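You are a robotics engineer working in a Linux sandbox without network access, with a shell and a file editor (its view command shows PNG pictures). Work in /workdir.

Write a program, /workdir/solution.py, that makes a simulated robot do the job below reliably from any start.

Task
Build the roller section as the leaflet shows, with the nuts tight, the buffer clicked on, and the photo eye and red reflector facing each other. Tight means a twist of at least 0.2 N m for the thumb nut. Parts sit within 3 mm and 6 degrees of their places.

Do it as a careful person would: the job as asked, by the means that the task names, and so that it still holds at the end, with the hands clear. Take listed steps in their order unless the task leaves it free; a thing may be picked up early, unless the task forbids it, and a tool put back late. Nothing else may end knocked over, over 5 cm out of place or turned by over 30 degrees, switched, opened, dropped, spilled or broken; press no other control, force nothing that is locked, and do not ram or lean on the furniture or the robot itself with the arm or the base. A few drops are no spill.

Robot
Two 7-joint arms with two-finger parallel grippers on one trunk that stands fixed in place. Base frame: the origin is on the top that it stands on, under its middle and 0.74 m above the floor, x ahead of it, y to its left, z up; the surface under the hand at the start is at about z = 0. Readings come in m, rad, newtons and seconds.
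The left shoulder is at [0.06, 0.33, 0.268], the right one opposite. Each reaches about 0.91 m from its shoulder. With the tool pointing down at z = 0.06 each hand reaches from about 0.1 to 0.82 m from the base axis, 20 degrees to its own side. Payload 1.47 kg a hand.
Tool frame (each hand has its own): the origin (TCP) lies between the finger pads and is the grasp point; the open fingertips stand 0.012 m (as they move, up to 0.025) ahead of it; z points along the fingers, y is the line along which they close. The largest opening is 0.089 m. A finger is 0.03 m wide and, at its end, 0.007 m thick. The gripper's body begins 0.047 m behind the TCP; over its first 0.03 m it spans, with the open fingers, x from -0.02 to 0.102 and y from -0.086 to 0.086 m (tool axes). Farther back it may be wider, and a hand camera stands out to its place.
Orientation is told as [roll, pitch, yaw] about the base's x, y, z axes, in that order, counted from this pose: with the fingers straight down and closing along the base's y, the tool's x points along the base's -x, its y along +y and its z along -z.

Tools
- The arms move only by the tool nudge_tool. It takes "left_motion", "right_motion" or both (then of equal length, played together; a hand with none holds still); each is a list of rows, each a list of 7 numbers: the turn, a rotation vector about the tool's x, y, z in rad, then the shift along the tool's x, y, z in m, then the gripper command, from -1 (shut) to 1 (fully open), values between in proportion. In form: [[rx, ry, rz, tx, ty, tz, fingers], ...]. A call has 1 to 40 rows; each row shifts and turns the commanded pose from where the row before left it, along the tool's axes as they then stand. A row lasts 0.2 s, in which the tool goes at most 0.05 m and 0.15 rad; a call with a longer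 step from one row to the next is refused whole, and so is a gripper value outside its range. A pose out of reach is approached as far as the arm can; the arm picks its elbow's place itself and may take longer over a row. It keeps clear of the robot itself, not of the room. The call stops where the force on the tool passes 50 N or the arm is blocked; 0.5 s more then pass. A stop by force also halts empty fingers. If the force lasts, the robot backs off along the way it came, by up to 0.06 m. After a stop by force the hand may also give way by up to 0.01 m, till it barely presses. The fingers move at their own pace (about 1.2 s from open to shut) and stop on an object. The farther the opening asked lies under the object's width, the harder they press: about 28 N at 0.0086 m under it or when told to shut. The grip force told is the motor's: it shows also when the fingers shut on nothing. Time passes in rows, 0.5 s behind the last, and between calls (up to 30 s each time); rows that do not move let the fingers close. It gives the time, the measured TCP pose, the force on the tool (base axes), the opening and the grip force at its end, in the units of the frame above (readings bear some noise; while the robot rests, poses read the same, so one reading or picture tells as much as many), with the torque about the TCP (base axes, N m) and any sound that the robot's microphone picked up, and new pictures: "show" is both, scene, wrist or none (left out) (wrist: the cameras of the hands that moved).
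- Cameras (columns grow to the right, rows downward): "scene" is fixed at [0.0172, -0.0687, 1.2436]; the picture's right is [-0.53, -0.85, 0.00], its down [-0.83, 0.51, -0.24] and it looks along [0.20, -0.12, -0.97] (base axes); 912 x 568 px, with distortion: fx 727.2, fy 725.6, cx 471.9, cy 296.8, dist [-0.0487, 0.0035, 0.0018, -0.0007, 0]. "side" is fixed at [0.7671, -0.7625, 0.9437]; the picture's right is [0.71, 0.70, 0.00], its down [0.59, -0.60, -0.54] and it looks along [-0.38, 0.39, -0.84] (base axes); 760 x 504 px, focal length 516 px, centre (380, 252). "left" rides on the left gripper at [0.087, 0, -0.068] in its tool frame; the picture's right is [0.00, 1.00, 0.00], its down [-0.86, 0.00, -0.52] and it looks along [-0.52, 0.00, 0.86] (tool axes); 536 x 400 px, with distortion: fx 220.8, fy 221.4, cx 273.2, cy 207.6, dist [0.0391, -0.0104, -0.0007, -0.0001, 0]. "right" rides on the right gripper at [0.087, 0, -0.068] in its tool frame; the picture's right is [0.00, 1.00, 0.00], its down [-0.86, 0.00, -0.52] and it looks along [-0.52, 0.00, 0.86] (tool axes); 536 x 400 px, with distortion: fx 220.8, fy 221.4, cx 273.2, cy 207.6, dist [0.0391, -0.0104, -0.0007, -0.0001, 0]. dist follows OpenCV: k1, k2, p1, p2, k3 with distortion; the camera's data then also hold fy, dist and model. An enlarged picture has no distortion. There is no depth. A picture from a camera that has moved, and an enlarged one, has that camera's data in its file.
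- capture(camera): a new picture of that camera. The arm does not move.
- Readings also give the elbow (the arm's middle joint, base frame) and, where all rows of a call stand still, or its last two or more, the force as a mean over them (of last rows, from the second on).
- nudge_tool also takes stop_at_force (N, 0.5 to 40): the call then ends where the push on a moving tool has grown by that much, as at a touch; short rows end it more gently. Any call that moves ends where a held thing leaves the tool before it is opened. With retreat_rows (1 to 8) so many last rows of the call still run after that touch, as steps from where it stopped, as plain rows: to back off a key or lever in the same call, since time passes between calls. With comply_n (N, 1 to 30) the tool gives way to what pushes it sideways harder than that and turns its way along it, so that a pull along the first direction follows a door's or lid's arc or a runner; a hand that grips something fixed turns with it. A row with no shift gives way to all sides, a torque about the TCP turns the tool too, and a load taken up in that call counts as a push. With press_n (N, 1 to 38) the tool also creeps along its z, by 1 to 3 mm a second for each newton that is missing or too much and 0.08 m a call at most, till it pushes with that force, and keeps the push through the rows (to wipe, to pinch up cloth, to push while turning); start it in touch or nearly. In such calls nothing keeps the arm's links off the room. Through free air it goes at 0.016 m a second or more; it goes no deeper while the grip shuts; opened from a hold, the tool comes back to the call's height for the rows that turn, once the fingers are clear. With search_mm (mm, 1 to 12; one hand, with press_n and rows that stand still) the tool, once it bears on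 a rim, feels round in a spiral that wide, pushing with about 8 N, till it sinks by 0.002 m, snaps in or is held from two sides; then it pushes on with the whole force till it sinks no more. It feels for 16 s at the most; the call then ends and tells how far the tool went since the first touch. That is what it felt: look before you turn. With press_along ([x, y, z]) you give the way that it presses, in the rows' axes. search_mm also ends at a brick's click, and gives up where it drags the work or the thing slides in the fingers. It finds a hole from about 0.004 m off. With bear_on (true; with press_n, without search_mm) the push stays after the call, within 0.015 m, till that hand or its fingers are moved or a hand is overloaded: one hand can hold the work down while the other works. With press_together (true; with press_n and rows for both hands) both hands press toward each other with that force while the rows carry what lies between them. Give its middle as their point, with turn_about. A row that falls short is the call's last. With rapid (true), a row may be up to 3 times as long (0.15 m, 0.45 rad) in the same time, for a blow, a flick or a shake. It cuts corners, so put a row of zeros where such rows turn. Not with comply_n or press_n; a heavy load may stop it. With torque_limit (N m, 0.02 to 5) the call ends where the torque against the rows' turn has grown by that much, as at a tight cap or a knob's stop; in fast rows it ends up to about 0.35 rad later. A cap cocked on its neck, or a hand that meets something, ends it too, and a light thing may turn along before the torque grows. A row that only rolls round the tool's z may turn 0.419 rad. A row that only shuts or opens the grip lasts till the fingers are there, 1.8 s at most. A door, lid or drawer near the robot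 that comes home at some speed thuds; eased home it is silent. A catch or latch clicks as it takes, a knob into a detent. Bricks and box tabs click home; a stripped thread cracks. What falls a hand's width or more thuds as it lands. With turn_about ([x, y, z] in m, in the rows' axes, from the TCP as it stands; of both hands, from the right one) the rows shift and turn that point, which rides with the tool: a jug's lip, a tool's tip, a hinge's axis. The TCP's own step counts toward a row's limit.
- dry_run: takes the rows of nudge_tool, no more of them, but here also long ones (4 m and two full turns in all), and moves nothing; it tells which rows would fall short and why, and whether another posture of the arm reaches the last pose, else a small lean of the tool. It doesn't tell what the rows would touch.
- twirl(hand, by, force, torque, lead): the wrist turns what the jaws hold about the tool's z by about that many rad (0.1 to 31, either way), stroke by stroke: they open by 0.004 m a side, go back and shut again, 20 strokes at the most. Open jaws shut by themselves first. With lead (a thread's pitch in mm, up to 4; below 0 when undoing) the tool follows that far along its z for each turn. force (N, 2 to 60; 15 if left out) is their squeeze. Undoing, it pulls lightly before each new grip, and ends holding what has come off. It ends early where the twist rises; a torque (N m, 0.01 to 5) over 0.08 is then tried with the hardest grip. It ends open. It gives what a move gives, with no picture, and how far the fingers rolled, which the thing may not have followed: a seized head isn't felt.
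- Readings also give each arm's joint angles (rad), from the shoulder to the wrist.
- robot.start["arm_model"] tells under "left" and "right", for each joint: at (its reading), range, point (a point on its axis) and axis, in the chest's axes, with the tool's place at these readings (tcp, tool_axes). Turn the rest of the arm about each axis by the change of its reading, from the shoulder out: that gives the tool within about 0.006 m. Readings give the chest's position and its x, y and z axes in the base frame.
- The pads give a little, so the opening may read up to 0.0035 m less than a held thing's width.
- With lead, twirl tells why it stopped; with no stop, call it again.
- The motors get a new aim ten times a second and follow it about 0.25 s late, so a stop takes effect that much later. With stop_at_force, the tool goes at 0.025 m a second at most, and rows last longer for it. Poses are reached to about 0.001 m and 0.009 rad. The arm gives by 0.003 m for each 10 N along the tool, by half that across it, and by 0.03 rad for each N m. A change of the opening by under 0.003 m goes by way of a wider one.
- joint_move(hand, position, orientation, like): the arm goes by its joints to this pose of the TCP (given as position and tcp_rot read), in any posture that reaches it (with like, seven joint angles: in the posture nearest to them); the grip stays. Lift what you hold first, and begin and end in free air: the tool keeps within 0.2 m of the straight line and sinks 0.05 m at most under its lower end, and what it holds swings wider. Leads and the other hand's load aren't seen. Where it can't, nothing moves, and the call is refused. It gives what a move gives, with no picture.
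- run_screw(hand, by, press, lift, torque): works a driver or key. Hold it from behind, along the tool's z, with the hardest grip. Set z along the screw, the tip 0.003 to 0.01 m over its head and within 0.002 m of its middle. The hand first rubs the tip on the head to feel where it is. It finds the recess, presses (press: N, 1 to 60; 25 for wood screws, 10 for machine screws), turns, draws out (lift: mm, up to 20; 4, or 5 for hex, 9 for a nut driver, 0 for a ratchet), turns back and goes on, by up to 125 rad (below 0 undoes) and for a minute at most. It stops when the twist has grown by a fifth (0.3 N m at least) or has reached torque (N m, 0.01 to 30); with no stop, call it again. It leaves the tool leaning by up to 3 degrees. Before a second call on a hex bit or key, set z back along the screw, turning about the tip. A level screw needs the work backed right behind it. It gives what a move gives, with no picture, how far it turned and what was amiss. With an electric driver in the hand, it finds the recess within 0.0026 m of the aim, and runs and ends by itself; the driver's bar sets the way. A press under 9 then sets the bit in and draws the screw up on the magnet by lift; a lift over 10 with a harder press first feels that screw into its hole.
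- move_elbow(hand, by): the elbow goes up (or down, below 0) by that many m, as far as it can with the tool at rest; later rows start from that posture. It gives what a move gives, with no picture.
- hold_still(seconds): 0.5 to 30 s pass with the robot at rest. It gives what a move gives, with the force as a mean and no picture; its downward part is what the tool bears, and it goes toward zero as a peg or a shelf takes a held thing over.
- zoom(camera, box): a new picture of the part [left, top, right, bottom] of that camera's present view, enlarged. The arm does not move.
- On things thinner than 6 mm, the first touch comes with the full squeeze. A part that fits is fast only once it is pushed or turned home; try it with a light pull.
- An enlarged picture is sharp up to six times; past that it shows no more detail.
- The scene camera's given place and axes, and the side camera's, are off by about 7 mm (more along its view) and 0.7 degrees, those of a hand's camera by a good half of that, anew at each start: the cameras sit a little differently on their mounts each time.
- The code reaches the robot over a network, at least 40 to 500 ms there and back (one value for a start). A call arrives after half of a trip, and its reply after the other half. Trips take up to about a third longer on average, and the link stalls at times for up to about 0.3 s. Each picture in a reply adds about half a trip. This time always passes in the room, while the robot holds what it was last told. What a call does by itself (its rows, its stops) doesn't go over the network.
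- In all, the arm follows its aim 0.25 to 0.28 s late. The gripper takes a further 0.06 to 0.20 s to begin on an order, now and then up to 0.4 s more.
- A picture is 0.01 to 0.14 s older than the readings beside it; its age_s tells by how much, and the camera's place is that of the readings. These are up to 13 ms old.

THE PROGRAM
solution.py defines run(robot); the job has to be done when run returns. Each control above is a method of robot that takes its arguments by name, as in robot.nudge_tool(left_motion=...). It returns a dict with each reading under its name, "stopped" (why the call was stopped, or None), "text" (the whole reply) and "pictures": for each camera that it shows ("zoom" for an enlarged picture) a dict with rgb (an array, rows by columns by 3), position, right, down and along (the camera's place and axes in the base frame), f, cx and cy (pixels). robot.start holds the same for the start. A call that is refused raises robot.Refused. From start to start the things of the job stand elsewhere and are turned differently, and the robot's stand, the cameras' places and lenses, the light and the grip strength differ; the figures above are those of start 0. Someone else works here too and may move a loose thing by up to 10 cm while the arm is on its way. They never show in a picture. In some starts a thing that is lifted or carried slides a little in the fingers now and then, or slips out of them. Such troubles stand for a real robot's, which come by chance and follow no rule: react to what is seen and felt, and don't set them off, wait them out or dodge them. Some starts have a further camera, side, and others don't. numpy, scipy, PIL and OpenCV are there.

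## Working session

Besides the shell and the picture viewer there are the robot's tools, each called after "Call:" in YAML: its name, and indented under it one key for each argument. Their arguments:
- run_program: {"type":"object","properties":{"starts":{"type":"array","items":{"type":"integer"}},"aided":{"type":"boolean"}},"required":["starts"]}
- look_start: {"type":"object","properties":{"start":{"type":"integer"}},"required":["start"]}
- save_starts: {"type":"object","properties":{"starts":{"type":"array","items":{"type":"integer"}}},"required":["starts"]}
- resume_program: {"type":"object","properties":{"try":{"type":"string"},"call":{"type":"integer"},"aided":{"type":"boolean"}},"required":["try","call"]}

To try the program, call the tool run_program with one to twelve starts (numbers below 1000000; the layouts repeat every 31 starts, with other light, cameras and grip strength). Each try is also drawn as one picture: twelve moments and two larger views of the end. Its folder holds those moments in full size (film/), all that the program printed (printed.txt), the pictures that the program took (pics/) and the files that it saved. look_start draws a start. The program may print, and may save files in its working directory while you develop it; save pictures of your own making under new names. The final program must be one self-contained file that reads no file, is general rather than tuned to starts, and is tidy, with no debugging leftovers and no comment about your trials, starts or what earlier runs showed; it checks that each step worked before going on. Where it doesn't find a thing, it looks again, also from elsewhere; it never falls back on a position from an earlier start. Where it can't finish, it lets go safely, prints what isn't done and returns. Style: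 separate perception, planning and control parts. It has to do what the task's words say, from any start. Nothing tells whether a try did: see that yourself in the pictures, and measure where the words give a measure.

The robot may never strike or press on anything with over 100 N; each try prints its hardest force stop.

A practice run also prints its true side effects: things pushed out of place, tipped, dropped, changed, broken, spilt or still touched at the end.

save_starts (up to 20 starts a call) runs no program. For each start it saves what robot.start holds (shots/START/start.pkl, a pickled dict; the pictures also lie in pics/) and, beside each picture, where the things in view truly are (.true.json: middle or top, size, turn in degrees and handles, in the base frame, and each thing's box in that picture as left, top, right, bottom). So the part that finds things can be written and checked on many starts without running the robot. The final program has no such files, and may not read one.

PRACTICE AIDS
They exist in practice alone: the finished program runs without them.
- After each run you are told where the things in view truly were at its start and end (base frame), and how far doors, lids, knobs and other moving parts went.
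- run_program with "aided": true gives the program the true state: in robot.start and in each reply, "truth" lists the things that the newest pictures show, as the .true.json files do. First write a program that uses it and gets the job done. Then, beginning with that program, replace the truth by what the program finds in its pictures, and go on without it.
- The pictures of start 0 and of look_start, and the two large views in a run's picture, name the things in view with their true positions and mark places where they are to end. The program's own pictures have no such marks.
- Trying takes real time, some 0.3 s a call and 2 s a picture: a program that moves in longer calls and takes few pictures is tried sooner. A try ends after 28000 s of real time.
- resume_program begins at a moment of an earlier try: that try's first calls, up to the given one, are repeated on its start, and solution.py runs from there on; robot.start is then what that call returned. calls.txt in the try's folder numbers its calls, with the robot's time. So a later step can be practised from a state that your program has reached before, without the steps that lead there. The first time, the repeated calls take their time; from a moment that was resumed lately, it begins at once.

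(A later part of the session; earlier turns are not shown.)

```bash
cd /workdir; cat src/40_plan.py
```

```text
# ======================================================================================================================
# Planning: reach, clearance, routes, and which hand takes which part where
# ======================================================================================================================

TRAVEL_HEIGHT, LONG_PART_HEIGHT, SURVEY_HEIGHT, LOWEST_HOVER = 0.17, 0.25, 0.36, 0.145
ROW_SHIFT, ROW_TURN = 0.045, 0.14
MOST_ROLL = 2.6
AMPLE = 0.03


def to_polar(hand, tool):
    """The tool's reach, bearing and height about the shoulder, the wrist's roll, and the tool's lean (two numbers)."""
    offset = tool[:2, 3] - SHOULDERS[hand][:2]
    bearing = np.arctan2(offset[1], offset[0])
    local = turn(z=-bearing) @ tool @ FINGERS_DOWN
    lean = unit(np.cross(UP, local[:3, 2])) * np.arccos(np.clip(local[2, 2], -1.0, 1.0))
    return np.array([np.linalg.norm(offset), bearing, tool[2, 3], wrapped(yaw_of(turn(*-lean) @ local) - np.pi), *lean[:2]])


def from_polar(hand, polar):
    reach, bearing, height, roll, *lean = polar
    return flat_pose(*SHOULDERS[hand][:2], bearing, height) @ shift(reach) @ turn(*lean) @ turn(z=roll + np.pi) @ FINGERS_DOWN


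def stretch(hand, tool):
    """How far the wrist is from the shoulder."""
    wrist = tool[:3, 3] - WRIST_BEHIND * tool[:3, 2] - SHOULDERS[hand]
    along = wrist @ tool[:3, 2]
    return float(np.hypot(along, np.linalg.norm(wrist - along * tool[:3, 2]) - WRIST_ASIDE))


def in_reach(hand, tool):
    return 0.15 < stretch(hand, tool) < 0.615


def strain(hand, tool):
    """A cost for poses near the limits of the arm, infinite beyond them."""
    _, bearing, _, roll, *_ = to_polar(hand, tool)
    if not in_reach(hand, tool) or abs(roll) > MOST_ROLL or abs(bearing) > 2.0:
        return np.inf
    length, to_other = stretch(hand, tool), np.linalg.norm(tool[:2, 3] - SHOULDERS[other(hand)][:2])
    return (0.1 * abs(roll) + 2 * max(0.0, abs(roll) - 2.1) + 15 * max(0.0, length - 0.55, 0.2 - length)
            + 25 * max(0.0, 0.21 - to_other))


def hover_over(hand, tool, kind):
    """Where the hand waits and looks before it goes to this pose, or None if it can't get high enough."""
    hover = tool @ shift(z=-0.1)
    for height in np.arange(LONG_PART_HEIGHT if kind in LONG_PARTS else TRAVEL_HEIGHT, LOWEST_HOVER, -0.02):
        hover[2, 3] = height
        if in_reach(hand, hover):
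            return hover
    return None


class Room:
    """The things in the way, as points."""

    def __init__(self, things, shapes=(STAND,)):
        self.points = np.vstack([shape.skin for shape in shapes] + [moved(thing.pose, thing.kind.shape.skin) for thing in things])

    def clearances(self, pose, boxes):
        """How far each of the boxes (lower and upper corners in this pose's axes) is from things and from the table."""
        middles, halves = boxes.mean(axis=1), (boxes[:, 1] - boxes[:, 0]) / 2
        heights = moved(pose, middles)[:, 2] - halves @ np.abs(pose[2, :3])
        local = moved(inverse(pose), self.points[self.points[:, 2] > heights.min() - AMPLE])
        local = local[((local > boxes[:, 0].min(axis=0) - AMPLE) & (local < boxes[:, 1].max(axis=0) + AMPLE)).all(axis=1)]
        outside = np.maximum(np.abs(local[:, None] - middles) - halves, 0.0)
        return np.sqrt((outside * outside).sum(axis=2).min(axis=0, initial=AMPLE ** 2)), heights

    def round_hand(self, tool, opening):
        """The clearance of the fingers, and that of the rest of the hand."""
        distances, heights = self.clearances(tool, hand_boxes(round(opening / MM)))
        fingers = distances[:FINGER_BOXES].min() if heights[:FINGER_BOXES].min() > 0.9 * MM else 0.0
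        return fingers, min(distances[FINGER_BOXES:].min(), heights[FINGER_BOXES:].min())

    def round_part(self, kind, pose):
        return np.min(self.clearances(pose, np.array([[kind.shape.low, kind.shape.high]])))


SHOULDER_ROOM = Room([], [SHOULDER_SWEEP])


def route(room, hand, start, end, opening, load=None):
    """Tool poses between two polar ones along which the hand and its load keep clear, or None."""
    def clearance(tool):
        if not in_reach(hand, tool):
            return 0.0
        spaces = [*room.round_hand(tool, opening)]
        if load:
            spaces += [each.round_part(load.kind, tool @ inverse(load.hold)) for each in (room, SHOULDER_ROOM)]
        return min(spaces)

    ends = [from_polar(hand, polar) for polar in (start, end)]
    at_ends = min(clearance(tool) for tool in ends)
    wanted = np.clip(at_ends - 2 * MM, 3 * MM, 16 * MM)

    def clear(tool):
        space = clearance(tool)
        return space >= wanted or (space >= at_ends and gap(tool, ends[0])[0] < 0.1 and tool[2, 3] > start[2] + 0.02)

    for height, reach, rolls in itertools.product((0.0, 0.23, 0.3, SURVEY_HEIGHT), (None, 0.45, 0.33), range(3)):
        first, last = start.copy(), end.copy()
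        for corner in (first, last):
            corner[0], corner[2] = reach or corner[0], max(corner[2], height)
        middle = (first + last) / 2
        middle[3] = (middle[3], start[3], end[3])[rolls]
        poses = polar_path(hand, [start, first, middle, last, end])
        if all(map(clear, poses[:-1])):
            return poses
    return None


def polar_path(hand, corners):
    """Tool poses a row apart along straight lines in polar coordinates."""
    poses = []
    for a, b in zip(corners, corners[1:]):
        change = b - a
        rows = max(np.linalg.norm([change[0], change[1] * max(a[0], b[0]), change[2]]) / ROW_SHIFT,
                   np.linalg.norm([change[1] + change[3], *change[4:]]) / ROW_TURN)
        count = int(np.ceil(rows * 1.02 - 1e-6))
        poses += [from_polar(hand, a + change * (k + 1) / count) for k in range(count)]
    return poses or [from_polar(hand, corners[-1])]


def upright(kind, pose):
    return plainest(kind, pose)[2, 2] > 0.99


def extent(kind, pose, direction):
    """Where a part in this pose begins and ends along a direction."""
    along = moved(pose, kind.shape.corners) @ direction
    return along.min(), along.max()


def closing_directions(kind, pose):
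    """The directions, not too steep, along which the fingers can close on a part, each with a cost."""
    if abs(pose[2, 2]) > 0.8 and kind.spin >= 4:
        return [((pose @ spin)[:3, 1], 0.0) for spin in spins(kind.spin)]
    return [(way * pose[:3, axis], 0.0 if axis == 1 else 1.0) for axis in range(3) for way in (1, -1)
            if abs(pose[2, axis]) < 0.72 and kind.shape.high[axis] - kind.shape.low[axis] < WIDEST - 4 * MM]


def rests(kind, pose, closing):
    """The attitudes in which a part that is held along this direction can be laid down, each with the turn about that
    direction that it takes."""
    level = unit(closing * (1, 1, 0))
    squared = swinging(closing, level) @ pose_of(rotation=pose[:3, :3])
    axis = squared[:3, np.abs(closing @ pose[:3, :3]).argmin()]
    for tip in wrapped(np.arctan2(np.cross(axis, UP) @ level, axis @ UP), np.pi / 2) + np.array([0, -np.pi / 2, np.pi / 2]):
        rest = turn(*level * tip) @ squared
        if abs(tip) < 1.6 and np.ptp(extent(kind, rest, UP)) < 0.1:
            yield rest, tip


def quarter_turns(kind, pose):
    """How often a part that lies flat must be laid on another face before it stands upright."""
    return 0 if upright(kind, pose) else 1 if plainest(kind, pose)[2, 2] > -0.5 else 2


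@dataclass(eq=False)
class Grasp:
    """A way to hold a part: hold is the tool's pose in the part's axes, planned the same before any slipping, rest the
    attitude in which the part can then be laid down, and sag how far it has slid toward the fingertips."""
    kind: Kind
    hold: np.ndarray
    width: float
    cost: float
    rest: np.ndarray
    sag: float = 0.0

    def __post_init__(self):
        self.planned = self.hold


def grasp_on(kind, pose, closing, rest, lean=0.0, offset=0.0, rise=0.0):
    """The grasp with the fingers closing along this direction and leaning about it, or None if the pads would miss.

    The fingers are drawn back where they would touch the ground, now or when the part is laid down."""
    down = unit(closing[2] * closing - UP)
    axes = pose_of(rotation=np.column_stack([np.cross(closing, down), closing, down])) @ turn(y=lean)
    across, forward = axes[:3, 0], axes[:3, 2]
    near, far = extent(kind, pose, closing)
    depth = kind.depth if lean == 0 and upright(kind, pose) else max(kind.depth, 7 * MM)
    tips = pose[:3, 3] + closing * ((near + far) / 2 - pose[:3, 3] @ closing) + depth * forward + offset * across
    for up in (-down, pose[:3, :3] @ rest[2, :3]):
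        lowest = tips @ up - 0.015 * abs(across @ up)
        tips = tips + up * max(0.0, extent(kind, pose, up)[0] + 2 * MM - lowest)
    tool = shift(*(tips - rise * down - tip_reach(far - near) * forward)) @ axes
    points = moved(inverse(tool) @ pose, np.vstack([kind.shape.edge_points, kind.shape.face_points]))
    touched = points[(np.abs(points[:, 0]) < 0.012) & (np.abs(points[:, 1]) > (far - near) / 2 - 0.3 * MM)]
    if tip_reach(far - near) - touched[:, 2].min(initial=np.inf) < 4.5 * MM:
        return None
    return Grasp(kind, inverse(pose) @ tool, far - near, 50 * abs(offset) + 400 * rise, rest)


LEANS = np.radians([0, -15, 15, -28, 30, -35, 45, 55, 62])
QUARTER_TURN_COST = 6.0
FACE_TO_FACE = {NUT: 5 * MM, STOP: 8 * MM}
LEANING_RISES = {SLEEVE: 13 * MM, EYE: 0.0, REFLECTOR: 0.0}


def plain_grasps(thing, rise=0.0):
    """The grasps from straight above on a part that lies flat."""
    for closing, cost in closing_directions(thing.kind, thing.pose):
        for offset in thing.kind.offsets if abs(closing @ thing.pose[:3, 0]) < 0.5 else (0.0,):
            grasp = grasp_on(thing.kind, thing.pose, closing, pose_of(rotation=thing.pose[:3, :3]), 0.0, offset, rise)
            if grasp:
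                grasp.cost += cost
                yield grasp


def final_grasps(thing):
    """The grasps by which an upright part can be built in. At a post the hand may have to lean back, so that its camera
    clears the leaflet."""
    yield from plain_grasps(thing)
    kind, rest = thing.kind, pose_of(rotation=thing.pose[:3, :3])
    for closing, cost in closing_directions(kind, thing.pose) if kind in LEANING_RISES else ():
        grasp = grasp_on(kind, thing.pose, closing, rest, 0.2, 3 * MM, LEANING_RISES[kind])
        if grasp:
            yield replace(grasp, cost=cost + 1.5)


def giving_grasps(thing):
    """For a part that one hand can't turn upright, the grasps that leave the other hand room to take it over:
    a long part is held off its middle, an inverted one by its upper half, and a nut that lies on its head by its collar."""
    if thing.inverted:
        return [grasp for grasp in plain_grasps(thing, FACE_TO_FACE[thing.kind]) if grasp.width < WIDEST / 2]
    if thing.kind in LONG_PARTS:
        return [grasp for grasp in plain_grasps(thing) if abs(grasp.hold[0, 3]) > LONG_OFFSETS[-2] - MM]
    if thing.kind is NUT and thing.pose[2, 2] < -0.99:
        return [Grasp(NUT, spin @ shift(z=-3.2 * MM - tip_reach(COLLAR)), COLLAR, 0.0, pose_of(rotation=thing.pose[:3, :3]))
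                for spin in spins(NUT.spin)]
    return []


def all_grasps(thing, cramped):
    """The grasps by which a part can be laid elsewhere, the cheapest first; the quarter turns still needed after it count
    toward the cost. With cramped, those that take hold of it further from its middle."""
    kind, pose, grasps = thing.kind, thing.pose, []
    for closing, cost in closing_directions(kind, pose):
        offsets = kind.offsets if abs(closing @ pose[:3, 0]) < 0.5 else (0.0,)
        places = [(offset, 0.0) for offset in offsets]
        if cramped:
            further = max(offsets) * 1.4 + 6 * MM
            places = list(itertools.product((*offsets[:3], further, -further), (0.0, 3.5 * MM, 7 * MM, 12 * MM)))
        for rest, tip in rests(kind, pose, closing):
            turns = quarter_turns(kind, rest)
            if not thing.askew and abs(tip) > 0.1 and turns >= quarter_turns(kind, pose):
                continue
            for lean, (offset, rise) in itertools.product(LEANS, places):
                grasp = LEANS.min() - 0.01 < lean + tip < LEANS.max() + 0.01 and grasp_on(kind, pose, closing, rest, lean, offset, rise)
                if grasp:
                    grasp.cost += cost + 3 * max(abs(lean), abs(lean + tip)) + QUARTER_TURN_COST * turns
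                    grasps.append(grasp)
    return sorted(grasps, key=lambda grasp: grasp.cost)


@dataclass(eq=False)
class Access:
    """How a hand gets to a tool pose: from which hover and direction, and how wide its open fingers are there."""
    hand: str
    tool: np.ndarray
    hover: np.ndarray
    back: np.ndarray
    opening: float
    cost: float

    def before(self, tool, distance):
        return shift(*distance * self.back) @ tool

    def way_in(self):
        return [self.before(self.tool, distance) for distance in (NEAR, NEARER, 0.0)]

    def resembles(self, access):
        distance, angle = gap(self.tool, access.tool)
        return self.hand == access.hand and distance < 5 * MM and angle < 0.12


@dataclass(eq=False)
class Transfer:
    """One hand takes a thing and brings it to a target pose: its place, a spot on the table from which it can go on,
    or a pose in the air where the other hand takes it over, by the grasp and the access in taking."""
    thing: Thing
    grasp: Grasp
    pick: Access
    put: Access
    target: np.ndarray
    final: bool = False
    taking: tuple = ()

    @property
    def cost(self):
        return self.grasp.cost + self.pick.cost + self.put.cost


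PICK_GAPS, RELEASE_GAPS = np.array([12, 8, 5, 3.5, 2.4, 1.6]) * MM, np.array([8, 5, 2.5]) * MM
NEAR, NEARER = 0.06, 0.032
MEETINGS, MEETING_DISTANCE = ((0.4, 0.24), (0.34, 0.27), (0.45, 0.3)), 0.11


def access(room, hand, grasp, pose, gaps, least):
    """The way to a part in this pose with the best of the fingers' gaps, or None where there is no room for it."""
    tool = pose @ grasp.hold
    cost = strain(hand, tool)
    hover = hover_over(hand, tool, grasp.kind) if cost < np.inf else None
    if hover is None or room.round_hand(tool, min(WIDEST, grasp.width + 2 * gaps[-1]))[1] < 5 * MM:
        return None
    openings = np.minimum(WIDEST, grasp.width + 2 * gaps)
    (fingers, body), opening = max(((room.round_hand(tool, opening), float(opening)) for opening in openings),
                                   key=lambda entry: min(entry[0][0], entry[0][1] / 3))
    if fingers < least or body < 5 * MM:
        return None
    for back in (UP, -tool[:3, 2]):
        way = (shift(*NEARER / 2 * back) @ tool, shift(*NEARER * back) @ tool, shift(*NEAR * back) @ tool, hover)
        spaces = np.min([room.round_hand(above, opening) for above in way], axis=0)
        if spaces[0] >= least and spaces[1] >= 5 * MM:
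            crowding = 3 * max(0.0, 1 - fingers / gaps[1]) + 3 * max(0.0, 1 - min(body, spaces[1]) / (20 * MM))
            crowding += 2 * (SHOULDER_ROOM.round_hand(tool, opening)[1] < 2 * MM)
            return Access(hand, tool, hover, back, opening, cost + crowding)
    return None


def picking(room, hand, grasp, pose):
    """Rollers lie close together, but they are round and guide the fingers in."""
    return access(room, hand, grasp, pose, PICK_GAPS, (0.2 if grasp.kind in ROLLERS else 1.5) * MM)


def in_the_air(hand, tool, opening):
    """The way to a pose in free air, along the fingers."""
    return Access(hand, tool, tool @ shift(z=-MEETING_DISTANCE), -tool[:3, 2], opening, strain(hand, tool))


class Planner:
    """Lists the transfers that bring a step's part to its place, or nearer to it, the best first.

    Parts that are astray, having fallen or come to lie on the plate, come first, before anything is built over them."""

    def __init__(self, scene, step, busy_hand):
        self.scene, self.step, self.busy_hand = scene, step, busy_hand
        self.room = Room(scene.things)
        self.parts = scene.loose_of(step.kind)
        self.astray = [thing for thing in self.parts if not self._ready(thing) or extent(thing.kind, thing.pose, UP)[0] > 8 * MM]
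        self.places = [scene.plate.pose @ step.place @ spin for spin in spins(step.kind.spin)]
        self._rooms, self._placings = {}, {}

    @staticmethod
    def _ready(thing):
        return not thing.askew and not thing.inverted and upright(thing.kind, thing.pose)

    def _ranked(self, transfers):
        return sorted(transfers, key=lambda transfer: transfer.cost + 0.3 * (transfer.pick.hand != self.busy_hand))

    def transfers(self):
        for parts in (self.astray, [thing for thing in self.parts if thing not in self.astray]):
            yield from self._ranked(transfer for thing in parts for transfer in self._onward(thing, self.room, thing))
            for cramped, thing in itertools.product((False, True), parts):
                yield from self._detours(thing, cramped, self.room)
            for thing in parts if self.step.kind in ROLLERS else ():
                yield from self._detours(thing, True, self._wedging_room(thing))

    def _wedging_room(self, roller):
        """A finger can work its way in between two rollers that lie close, as if the other one were thinner."""
        return Room([Thing(ROLLER_CORE, thing.pose) if thing.kind in ROLLERS and thing is not roller else thing
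                     for thing in self.scene.things])

    def _placing_room(self, absent):
        """What is round the place once this part has been taken up, or None if another one is in the place's way."""
        if absent not in self._rooms:
            strays = Room([thing for thing in self.astray if thing is not absent])
            free = min(strays.round_part(self.step.kind, shift(z=rise) @ self.places[0]) for rise in (0.0, self.step.entry))
            self._rooms[absent] = Room(self.scene.without(absent)) if free > 0.5 * MM else None
        return self._rooms[absent]

    def placing(self, hand, grasp, place, absent=None):
        """The way to a place, or None unless the fingers have room there both shut and open."""
        absent = absent if absent in self.astray else None
        key, room = (hand, absent, (place @ grasp.hold).round(4).tobytes()), self._placing_room(absent)
        if key not in self._placings:
            way = room and access(room, hand, grasp, place, RELEASE_GAPS, 0.2 * MM)
            self._placings[key] = way if way and room.round_hand(way.tool, grasp.width + 2 * MM)[0] > 0 else None
        return self._placings[key]

    def twirlings(self):
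        """The grasp on a nut that sits at the start of its thread, and the ways to it; first those from which the hand
        has room to turn to either side."""
        raised = [shift(z=THREAD_LENGTH) @ place for place in self.places]
        grasp, ranked = next(plain_grasps(Thing(NUT, raised[0]))), []
        for hand in HANDS:
            ways = [self.placing(hand, grasp, place) for place in raised]
            costs = np.array([way.cost if way else 10.0 for way in ways])
            swept = np.mean([np.roll(costs, by) for by in range(-2, 3)], axis=0) + (hand != self.busy_hand)
            ranked += [(cost, way) for cost, way in zip(swept, ways) if way]
        return grasp, [way for _, way in sorted(ranked, key=lambda entry: entry[0])]

    def _onward(self, thing, room, absent):
        """The transfers that take a part that lies flat to its place, or to the other hand if it has to be turned."""
        if thing.askew:
            return
        for grasp, hand in itertools.product(final_grasps(thing) if self._ready(thing) else giving_grasps(thing), HANDS):
            if self._ready(thing):
                puts = [(put, place, True) for place in self.places for put in [self.placing(hand, grasp, place, absent)] if put]
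            else:
                puts = list(self._meetings(thing, hand, grasp))
            pick = puts and picking(room, hand, grasp, thing.pose)
            if pick:
                yield Transfer(thing, grasp, pick, *min(puts, key=lambda entry: entry[0].cost))

    def _meetings(self, thing, hand, grasp):
        """Where the hand can hold a part out, leaning to its own side, so that the other one gets it nearer upright by
        leaning to the other side."""
        kind = thing.kind
        lean = turn(x=-OUTWARD[hand] * (np.pi / 2 if kind in FACE_TO_FACE else np.pi / 4))
        for (x, z), spin in itertools.product(MEETINGS, spins(2)):
            put = in_the_air(hand, shift(x, 0.0, z) @ lean @ spin @ FINGERS_DOWN, grasp.width + 20 * MM)
            target = put.tool @ inverse(grasp.hold)
            rest = lean @ pose_of(rotation=target[:3, :3])
            nearer = thing.inverted or quarter_turns(kind, rest) < quarter_turns(kind, thing.pose)
            if not nearer or self.room.round_part(kind, target) < 0.02:
                continue
            takings = [(taken, in_the_air(other(hand), target @ taken.hold, taken.width + 24 * MM))
                       for taken in plain_grasps(Thing(kind, rest), FACE_TO_FACE.get(kind, 0.0))
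                       if abs(taken.hold[0, 3] + grasp.hold[0, 3]) < MM and taken.width < WIDEST / 2]
            taking = min(takings, key=lambda entry: entry[1].cost)
            put.cost += taking[1].cost
            if put.cost < np.inf:
                yield put, target, False, taking

    def _detours(self, thing, cramped, room):
        """The transfers that lay a part elsewhere on the table. They are checked in batches, as that takes time."""
        grasps = all_grasps(thing, cramped)
        for first in range(0, len(grasps), 40):
            picks = [(grasp, pick) for grasp in grasps[first:first + 40] for hand in HANDS
                     for pick in [picking(room, hand, grasp, thing.pose)] if pick]
            for grasp, pick in sorted(picks, key=lambda entry: entry[0].cost + entry[1].cost)[:8]:
                for put, target in itertools.islice(self.set_downs(pick.hand, grasp, thing), 1):
                    yield Transfer(thing, grasp, pick, put, target)

    def _can_go_on(self, thing, room, absent):
        if self._ready(thing) or giving_grasps(thing):
            return any(onward.cost < 7 for onward in self._onward(thing, room, absent))
        turns = quarter_turns(thing.kind, thing.pose)
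        return any(picking(room, hand, grasp, thing.pose) for grasp in all_grasps(thing, False)
                   if grasp.cost < QUARTER_TURN_COST * turns for hand in HANDS)

    def set_downs(self, hand, grasp, absent=None, going_on=True):
        """The ways to free spots on the table, and the part's poses there; with going_on, only spots from which a hand
        can go on with it."""
        others = self.scene.without(absent)
        for target in itertools.islice(self._spots(others, hand, grasp), 24 if going_on else 200):
            there = Thing(grasp.kind, plainest(grasp.kind, target))
            room = Room(others + [there])
            put = access(room, hand, grasp, target, RELEASE_GAPS, 2 * MM)
            if put and (not going_on or self._can_go_on(there, room, absent)):
                yield put, target

    def _spots(self, others, hand, grasp):
        """Poses of a held part on the table, those with the most room and the easiest reach first."""
        kind, table = grasp.kind, self.scene.table
        area = Map((0.1, max(table.low[1] + 0.05, -0.62)), (0.62, min(table.high[1] - 0.05, 0.62)), 4 * MM)
        free = area.free_space(Room(others).points)
        hands = [each for each in HANDS if in_reach(each, shift(z=0.1) @ self.places[0] @ FINGERS_DOWN)]
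        places = np.array(list(itertools.product(*(np.arange(low, high, 0.02) for low, high in zip(area.low, area.high)))))
        reaches = {each: np.linalg.norm(places - SHOULDERS[each][:2], axis=1) for each in HANDS}
        awkward = {each: 15 * np.maximum(np.abs(reach - 0.43) - 0.13, 0.0) for each, reach in reaches.items()}
        costs = awkward[hand] + np.min([awkward[each] for each in hands or HANDS], axis=0)
        wanted = 0.06 if upright(kind, grasp.rest) and abs((grasp.rest @ grasp.hold)[2, 2]) > 0.9 else 0.11
        found = []
        for yaw in np.arange(0, 2 * np.pi, np.pi / 8):
            rest = turn(z=yaw - yaw_of(grasp.rest @ grasp.hold)) @ laid(kind, grasp.rest)
            outline = moved(rest, kind.shape.skin[::max(1, len(kind.shape.skin) // 120)])[:, :2]
            spaces = sample(free, (places[:, None] + outline - area.low) / area.cell, cv2.BORDER_CONSTANT).min(axis=1)
            total = np.where(spaces > 0.012, costs + 2.4 * np.maximum(1 - spaces / wanted, 0.0), np.inf)
            for _ in range(4):
                index = total.argmin()
                target = shift(*places[index]) @ rest
                found.append((total[index] + strain(hand, target @ grasp.hold), target))
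                total[np.linalg.norm(places - places[index], axis=1) < 0.07] = np.inf
        return [target for cost, target in sorted(found, key=lambda entry: entry[0]) if cost < np.inf]
```

```bash
cd /workdir; cat src/50_arm.py; sed -n 1,230p src/60_build.py
```

```text
# ======================================================================================================================
# Control: one arm
# ======================================================================================================================

SHUT = -1.0
MOST_ROWS = 40


class Trouble(Exception):
    """Something did not go as planned; the step may be tried again."""


class Link:
    """The robot, its latest readings, and the sounds that it has heard."""

    def __init__(self, robot):
        self.robot, self.reading, self.sounds = robot, robot.start, ""

    def call(self, name, **arguments):
        """Calls a control that gives readings, and returns why it stopped, if it did."""
        try:
            self.reading = getattr(self.robot, name)(**arguments)
        except self.robot.Refused as refusal:
            raise Trouble(f"the robot refused a call ({refusal})") from refusal
        self.sounds += str(self.reading.get("heard") or "")
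        return self.reading["stopped"]


class Arm:
    """One arm. load is the grasp by which it holds a part, and inside the access by which it has gone in among things."""

    def __init__(self, link, hand):
        self.link, self.hand, self.camera = link, hand, Camera()
        self.load, self.inside = None, None
        self.lens = link.robot.start["pictures"][hand]
        self.aim, self.grip = self.pose, self._grip_for(self.opening)

    def _read(self, name):
        return self.link.reading[f"{self.hand}_{name}"]

    @property
    def pose(self):
        return pose_of(self._read("position"), Rotation.from_euler("xyz", self._read("tcp_rot")).as_matrix()) @ FINGERS_DOWN

    @property
    def opening(self):
        return self._read("opening")

    @property
    def polar(self):
        """The polar pose, with the roll counted the way the last joint has really turned."""
        polar = to_polar(self.hand, self.pose)
        joint = OUTWARD[self.hand] * self._read("joint angles")[6]
        polar[3] = joint + wrapped(polar[3] - joint)
        return polar

    @property
    def holding(self):
        return self.load is not None and self.opening > min(self.load.width - 6 * MM, 12 * MM)

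    @property
    def held(self):
        """The part in the fingers, as a list."""
        return [Thing(self.load.kind, self.pose @ inverse(self.load.hold))] if self.load else []

    @property
    def wound_up(self):
        """Whether the first and the third joint have drifted against each other, which uses up their range."""
        angles = self._read("joint angles")
        return abs(angles[0] - angles[2]) > 1.3

    @staticmethod
    def _grip_for(opening):
        return float(np.clip(2 * opening / WIDEST - 1, SHUT, 1.0))

    def _rows(self, poses, longest=ROW_SHIFT, widest=ROW_TURN):
        """Rows through the poses. They start from the measured pose, which takes out the error of the last move."""
        here = between(self.aim, self.pose, 0.5)
        here[:3, 3] = self.pose[:3, 3]
        rows = []
        for pose in poses:
            distance, angle = gap(here, pose)
            count, start = max(1, int(np.ceil(max(distance / longest, angle / widest) - 0.05))), here
            for k in range(count):
                there = between(start, pose, (k + 1) / count)
                change = inverse(here) @ there
                rows.append([*map(float, rotation_vector(change)), *map(float, change[:3, 3]), self.grip])
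                here = there
        return rows

    def _still(self, count):
        return [[0.0] * 6 + [self.grip]] * count

    def _play(self, rows, **options):
        for first in range(0, len(rows), MOST_ROWS):
            stopped = self.link.call("nudge_tool", **{f"{self.hand}_motion": rows[first:first + MOST_ROWS]}, **options)
            if stopped:
                self.aim = self.pose
                return stopped
        return None

    def reaches(self, poses):
        """Asks the robot whether the tool can go through these poses from where it is."""
        rows = self._rows(poses, np.inf, np.inf)
        try:
            return f"{self.hand} hand would fall short" not in self.link.robot.dry_run(**{f"{self.hand}_motion": rows})
        except self.link.robot.Refused:
            return False

    def move(self, *poses):
        """Goes through the poses in free air."""
        for way in (poses, poses[-1:]):
            stopped = self._play(self._rows(way) + self._still(2))
            distance, angle = gap(self.pose, poses[-1])
            arrived = not stopped and distance < 0.008 and angle < 0.06
            self.aim = poses[-1] if arrived else self.pose
            if arrived:
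                return
            if stopped or distance > 0.05:
                break
        if self.load and not self.holding:
            raise Trouble(f"the {self.load.kind.name} has slipped out of the fingers")
        raise Trouble(f"the {self.hand} arm did not get where it should ({stopped or 'it fell short'})")

    def settle(self, goal, tolerance=0.7 * MM):
        """Corrects the pose until this one is met."""
        for _ in range(4):
            distance, angle = gap(self.pose, goal)
            if np.linalg.norm((self.pose - goal)[:2, 3]) < tolerance and distance < 3 * MM and angle < 0.007:
                break
            self.move(goal)

    def approach(self, goal, force):
        """Goes slowly to this pose, or till it meets this force. Tells how far before the pose it ended."""
        direction = unit((goal - self.pose)[:3, 3])
        if not self._play(self._rows([goal], 0.01) + self._still(1), stop_at_force=force):
            self.aim = goal
        return (goal - self.pose)[:3, 3] @ direction

    def lower(self, height, force):
        """Goes straight down to this height, or till it meets this force."""
        self.approach(pose_of((*self.pose[:2, 3], height), between(self.aim, self.pose, 0.5)[:3, :3]), force)

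    def unwind(self):
        """Takes the posture that leaves the joints the most range. The hand has to be high over the table."""
        half = -OUTWARD[self.hand] * float(self.polar[1]) / 2
        with contextlib.suppress(Trouble):
            self.link.call("joint_move", hand=self.hand, position=list(self._read("position")),
                           orientation=list(self._read("tcp_rot")), like=[half, 0.1, half, 1.55, 0.0, 1.5, 0.0])
        self.aim = self.pose

    def ease(self):
        """Yields to what bears on the tool, since a strain that is left would jerk the next move."""
        for _ in range(6):
            force, torque = np.array(self._read("ft_force")), self._read("torque")[2]
            force[2] = max(force[2] - 2.0, 0.0)
            if np.linalg.norm(force) < 2.5 and abs(torque) < 0.2:
                break
            axes = self.pose[:3, :3]
            self._play([[*(0.025 * torque * UP @ axes).tolist(), *(0.4 * MM * force @ axes).tolist(), self.grip]] + self._still(2))
            print("  eased", np.round(force, 1), round(torque, 2), "->", np.round(self._read("ft_force"), 1), np.round(self._read("torque"), 2))
        self.aim = self.pose

    def press(self, force, rows=2, **options):
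        """Pushes straight down with this force, and eases off again."""
        stopped = self._play(self._still(rows), press_n=force, press_along=(-self.pose[2, :3]).tolist(), **options)
        self.ease()
        return stopped

    def set_opening(self, opening, wait=True):
        """Without wait, the fingers go there during the next move."""
        self.grip = self._grip_for(opening)
        if wait:
            self._play(self._still(2))

    def feel_in(self, width):
        """Presses lightly and feels round for a hole. Tells whether the held part sank into one or is held by one."""
        return "held from two sides" in (self.press(8, search_mm=width / MM) or "")

    def twirl(self, torque, lead):
        """Turns what is between the fingers on. Tells how far, and why it stopped, if it did."""
        stopped = self.link.call("twirl", hand=self.hand, by=31, force=15, torque=torque, lead=lead / MM)
        self.aim, self.grip = self.pose, self._grip_for(self.opening)
        return self.link.reading.get("fingers rolled", 0.0), stopped or ""

    def look(self, thing=None, share=0.56):
        """An enlarged view of this thing, or else of the table under the hand, that takes this share of the picture."""
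        size = np.array(self.lens["rgb"].shape[1::-1])
        middle, half = np.array([size[0] / 2, 0.0]), share * size / 2
        if thing:
            local = moved(inverse(self.pose @ self.camera.mount) @ thing.pose, thing.kind.shape.corners)
            pixels = local[:, :2] / np.maximum(local[:, 2:], 0.01) * self.lens["f"] + (self.lens["cx"], self.lens["cy"])
            low, high = np.clip([pixels.min(axis=0) - 25, pixels.max(axis=0) + 25], 0, size)
            half = size / 2 * np.clip(((high - low) / size).max(), 0.3, 0.85)
            middle = np.array([(low[0] + high[0]) / 2, max((low[1] + high[1]) / 2, high[1] - half[1])])
        middle = np.clip(middle, half, size - half)
        reply = self.link.robot.zoom(camera=self.hand, box=[round(float(edge)) for edge in (*(middle - half), *(middle + half))])
        return View(reply["pictures"]["zoom"], self.camera, self.pose, self.opening)


# ======================================================================================================================
# Control: getting about and looking
# ======================================================================================================================

SURVEYS = (((0.5, 55), (0.5, 5), (0.5, -45), (0.27, -65), (0.27, 0), (0.27, 70)),
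           ((0.56, 75), (0.56, 30), (0.56, -20), (0.4, -70), (0.36, -30), (0.36, 35), (0.3, 100)))
PARKED = 0.5, 85


class Impossible(Exception):
    """The job can't be finished."""


class Observer:
    """Moves the working arm about and keeps the scene up to date.

    missing lists the kind and the last position of each part that has left its known place."""

    def __init__(self, robot):
        self.link = Link(robot)
        self.arms = {hand: Arm(self.link, hand) for hand in HANDS}
        self.arm, self.scene, self.missing = None, None, []

    def use(self, hand):
        """Makes this the working hand, with the other one out of its way."""
        if self.arm is not self.arms[hand]:
            self.arm = self.arms[other(hand)]
            self.swing(*PARKED)
            self.arm = self.arms[hand]
        if self.arm.wound_up and not self.arm.load:
            self.swing(PARKED[0], np.clip(OUTWARD[hand] * np.degrees(self.arm.polar[1]), -20, PARKED[1]))
            self.arm.unwind()

    def swing(self, reach, bearing):
        """Goes high over the table to this reach and this bearing (degrees outward) from the shoulder."""
        self.travel(from_polar(self.arm.hand, [reach, OUTWARD[self.arm.hand] * np.radians(bearing), SURVEY_HEIGHT, 0, 0, 0]))

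    def way(self, hand, start, end, opening, grasp=None, absent=None):
        things = self.scene.without(absent) if self.scene else []
        return route(Room(things + self.arms[other(hand)].held), hand, start, to_polar(hand, end), opening, grasp)

    def travel(self, end, opening=None):
        arm = self.arm
        poses = self.way(arm.hand, arm.polar, end, max(arm.opening, opening or 0.0), arm.load)
        if poses is None:
            raise Trouble(f"there is no clear way for the {arm.hand} arm")
        if opening:
            arm.set_opening(opening, wait=False)
        arm.move(*poses)

    def view_of(self, position, height=SURVEY_HEIGHT, roll=0.0):
        """A view from as nearly above this position as the working arm gets with room to spare."""
        arm, room = self.arm, Room(self.scene.things)
        polar = to_polar(arm.hand, shift(*position[:2], height) @ FINGERS_DOWN)
        polar[[0, 1, 3]] = np.clip(polar[0], 0.27, 0.58 if height > 0.3 else 0.62), np.clip(polar[1], -1.9, 1.9), roll
        for share in np.linspace(0.0, 1.0, 13):
            tool = from_polar(arm.hand, polar + share * ((0.42, 0.0, SURVEY_HEIGHT + 0.04, roll, 0.0, 0.0) - polar))
            if min(room.round_hand(tool, arm.opening)) > 0.018:
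                break
        self.travel(tool)
        return arm.look()

    def views_of(self, position, height, rolls):
        """Views of a position from as many of these sides as can be had, with the hand that gets above it best."""
        reaches = {hand: np.linalg.norm(position[:2] - SHOULDERS[hand][:2]) for hand in HANDS}
        nearest = min(HANDS, key=reaches.get)
        self.use(self.arm.hand if reaches[self.arm.hand] < 0.62 and reaches[nearest] > 0.3 else nearest)
        views = []
        for roll in sorted(rolls, reverse=bool(self.arm.polar[3] > 0)):
            with contextlib.suppress(Trouble):
                views.append(self.view_of(position, height, roll))
        return views or [self.arm.look()]

    def survey(self, stations):
        """Views of the whole table from both hands."""
        views = []
        for hand in HANDS if self.arm is not self.arms["right"] else HANDS[::-1]:
            self.use(hand)
            for reach, bearing in stations:
                self.swing(reach, bearing)
                views.append(self.arm.look())
        return views

    def plate_views(self, plate):
        """Views of the plate from opposite sides with each hand."""
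        views = []
        for hand in (self.arm.hand, other(self.arm.hand)):
            self.use(hand)
            for roll in (1.5, 0.0, -1.5):
                views.append(self.view_of(plate.pose[:3, 3], 0.29 if roll else 0.2, roll))
        return views

    def get_bearings(self):
        """Finds the plate, calibrates the hands' cameras on it, and takes stock."""
        views = self.survey(SURVEYS[0])
        for arm in self.arms.values():
            balance(arm.camera, [view for view in views if view.camera is arm.camera])
        plate = find_plate(views)
        if plate is None:
            views += self.survey(SURVEYS[1])
            plate = find_plate(views)
        if plate is None:
            raise Impossible("the bed plate was not found")
        calibrate([plate], views, loose=True)
        self.scene = Scene(plate, views)
        views += self.plate_views(plate)
        calibrate([plate], views, loose=True)
        self.scene.take_stock(views)
        calibrate([plate] + [thing for thing in self.scene.loose if thing.score > 0.6 and thing.kind in (*LONG_PARTS, STOP)], views)
        if any(self.scene.lacking(kind) for kind in PARTS):
            self.scene.add_parts(self.survey(SURVEYS[1]), PARTS)

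    def forget(self, thing):
        if thing in self.scene.loose:
            self.scene.loose.remove(thing)
            self.missing.append((thing.kind, thing.pose[:3, 3]))

    def refresh(self, views):
        """Checks the loose things in these views. Tells whether none has gone."""
        gone = self.scene.refresh(views)
        for thing in gone:
            print(f"a {thing.kind.name} is no longer where it was")
            self.forget(thing)
        return not gone

    def watch_plate(self):
        """Brings the plate's pose up to date from the hover, or from higher up if that fails."""
        arm, scene = self.arm, self.scene
        before, hover = scene.plate.pose, arm.aim
        if not scene.refresh_plate([arm.look(share=0.7)], arm.held):
            for roll in (0.0, 1.5, -1.5):
                if scene.refresh_plate([self.view_of(before[:3, 3], roll=roll)], arm.held, far=True):
                    break
            else:
                raise Trouble("the bed plate was not recognised")
            self.travel(hover)
        if gap(before, scene.plate.pose)[0] > 0.015 or gap(before, scene.plate.pose)[1] > 0.08:
            raise Trouble("the bed plate has moved")

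    def pin_down(self, kind, views, area):
        """Looks in these views for a part that lies any way, and makes sure of it from close by. Tells whether it did."""
        scene = self.scene
        if any(view.frames(view.project(scene.plate.pose[:3, 3])) for view in views):
            scene.refresh_plate(views)
        self.refresh(views)
        for guess in find_anyhow(kind, views, scene.things, area):
            close = self.views_of(guess.pose[:3, 3], 0.27 if kind in LONG_PARTS else 0.17, (-1.4, 0.0, 1.4))
            found = find_anyhow(kind, close, scene.things, area.around(guess.pose[:3, 3], kind.shape.radius + 0.05), [guess])
            print("  found", kind.name, [(round(t.score, 2), t.askew, np.round(t.pose[:3, 3] / MM).tolist(), np.round(t.pose[2, :3], 2).tolist()) for t in [guess] + found[:1]])
            if found and found[0].score > 0.45:
                scene.loose.append(found[0])
                return True
        return False

    def seek(self, kind, position):
        """Looks for a lacking part round the position where it was last, if there is one, and then everywhere else."""
        table = self.scene.table
        if position is not None:
            views = self.views_of(position, SURVEY_HEIGHT, (-1.6, 0.0, 1.6))
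            if self.pin_down(kind, views, table.around(position, 0.22 + kind.shape.radius)):
                return
        for stations in (SURVEYS[0], None, SURVEYS[1]):
            if self.pin_down(kind, self.survey(stations) if stations else self.plate_views(self.scene.plate), table):
                return

    def find_missing(self):
        while self.missing:
            kind, position = self.missing[0]
            if self.scene.lacking(kind) > 0:
                self.seek(kind, position)
            self.missing.pop(0)


# ======================================================================================================================
# Control: the job
# ======================================================================================================================

ATTEMPTS = 22
NUT_TORQUE = 0.35
AIMS = ((0, 0, 0), (0, 0, 0), (2, 0, 0), (-2, 0, 0), (0, 2, 0), (0, -2, 0), (0, 0, 0.012), (0, 0, -0.012))


@dataclass
class Tally:
    """The accesses that went wrong in a step, the parts that a close view did not confirm, how often no way was left,
    how often the buffer went home without a click, and how far the nut has been run down."""
    setbacks: list = field(default_factory=list)
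    doubts: list = field(default_factory=list)
    dead_ends: int = 0
    silences: int = 0
    turned: float = 0.0


class Builder(Observer):
    """Builds the parts in, one at a time.

    transfer is the latest one, and tally what has been learnt in the present step."""

    def __init__(self, robot):
        super().__init__(robot)
        self.transfer, self.tally, self.done, self.turn_overs = None, Tally(), [], 0

    def enter(self, access, tool, distance):
        """Goes from the hover to this distance before a pose."""
        self.arm.inside = access
        self.arm.move(access.before(tool, distance))

    def withdraw(self):
        """Goes back to the hover, the way it came. A held part is first lifted straight up."""
        arm = self.arm
        access, here = arm.inside, pose_of(arm.pose[:3, 3], arm.aim[:3, :3])
        rise = min(NEAR, max(0.0, access.hover[2, 3] - here[2, 3]))
        freed = shift(z=min(rise, 0.01 * bool(arm.load))) @ here
        arm.move(freed, access.before(freed, rise), pose_of(access.hover[:3, 3], here[:3, :3]))
        arm.inside = None

    def let_go(self):
        self.arm.set_opening(self.arm.inside.opening)
        self.arm.load = None
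        self.withdraw()

    def check_load(self):
        """Makes sure that the part is still held, and notes if it has slid or turned between the pads."""
        arm, grasp = self.arm, self.arm.load
        if not arm.holding:
            raise Trouble(f"the {grasp.kind.name} has slipped out of the fingers")
        across, forward, pitch = slip_in_hand(grasp.kind, arm.held[0].pose, arm.look(arm.held[0]))
        part = inverse(grasp.hold)
```

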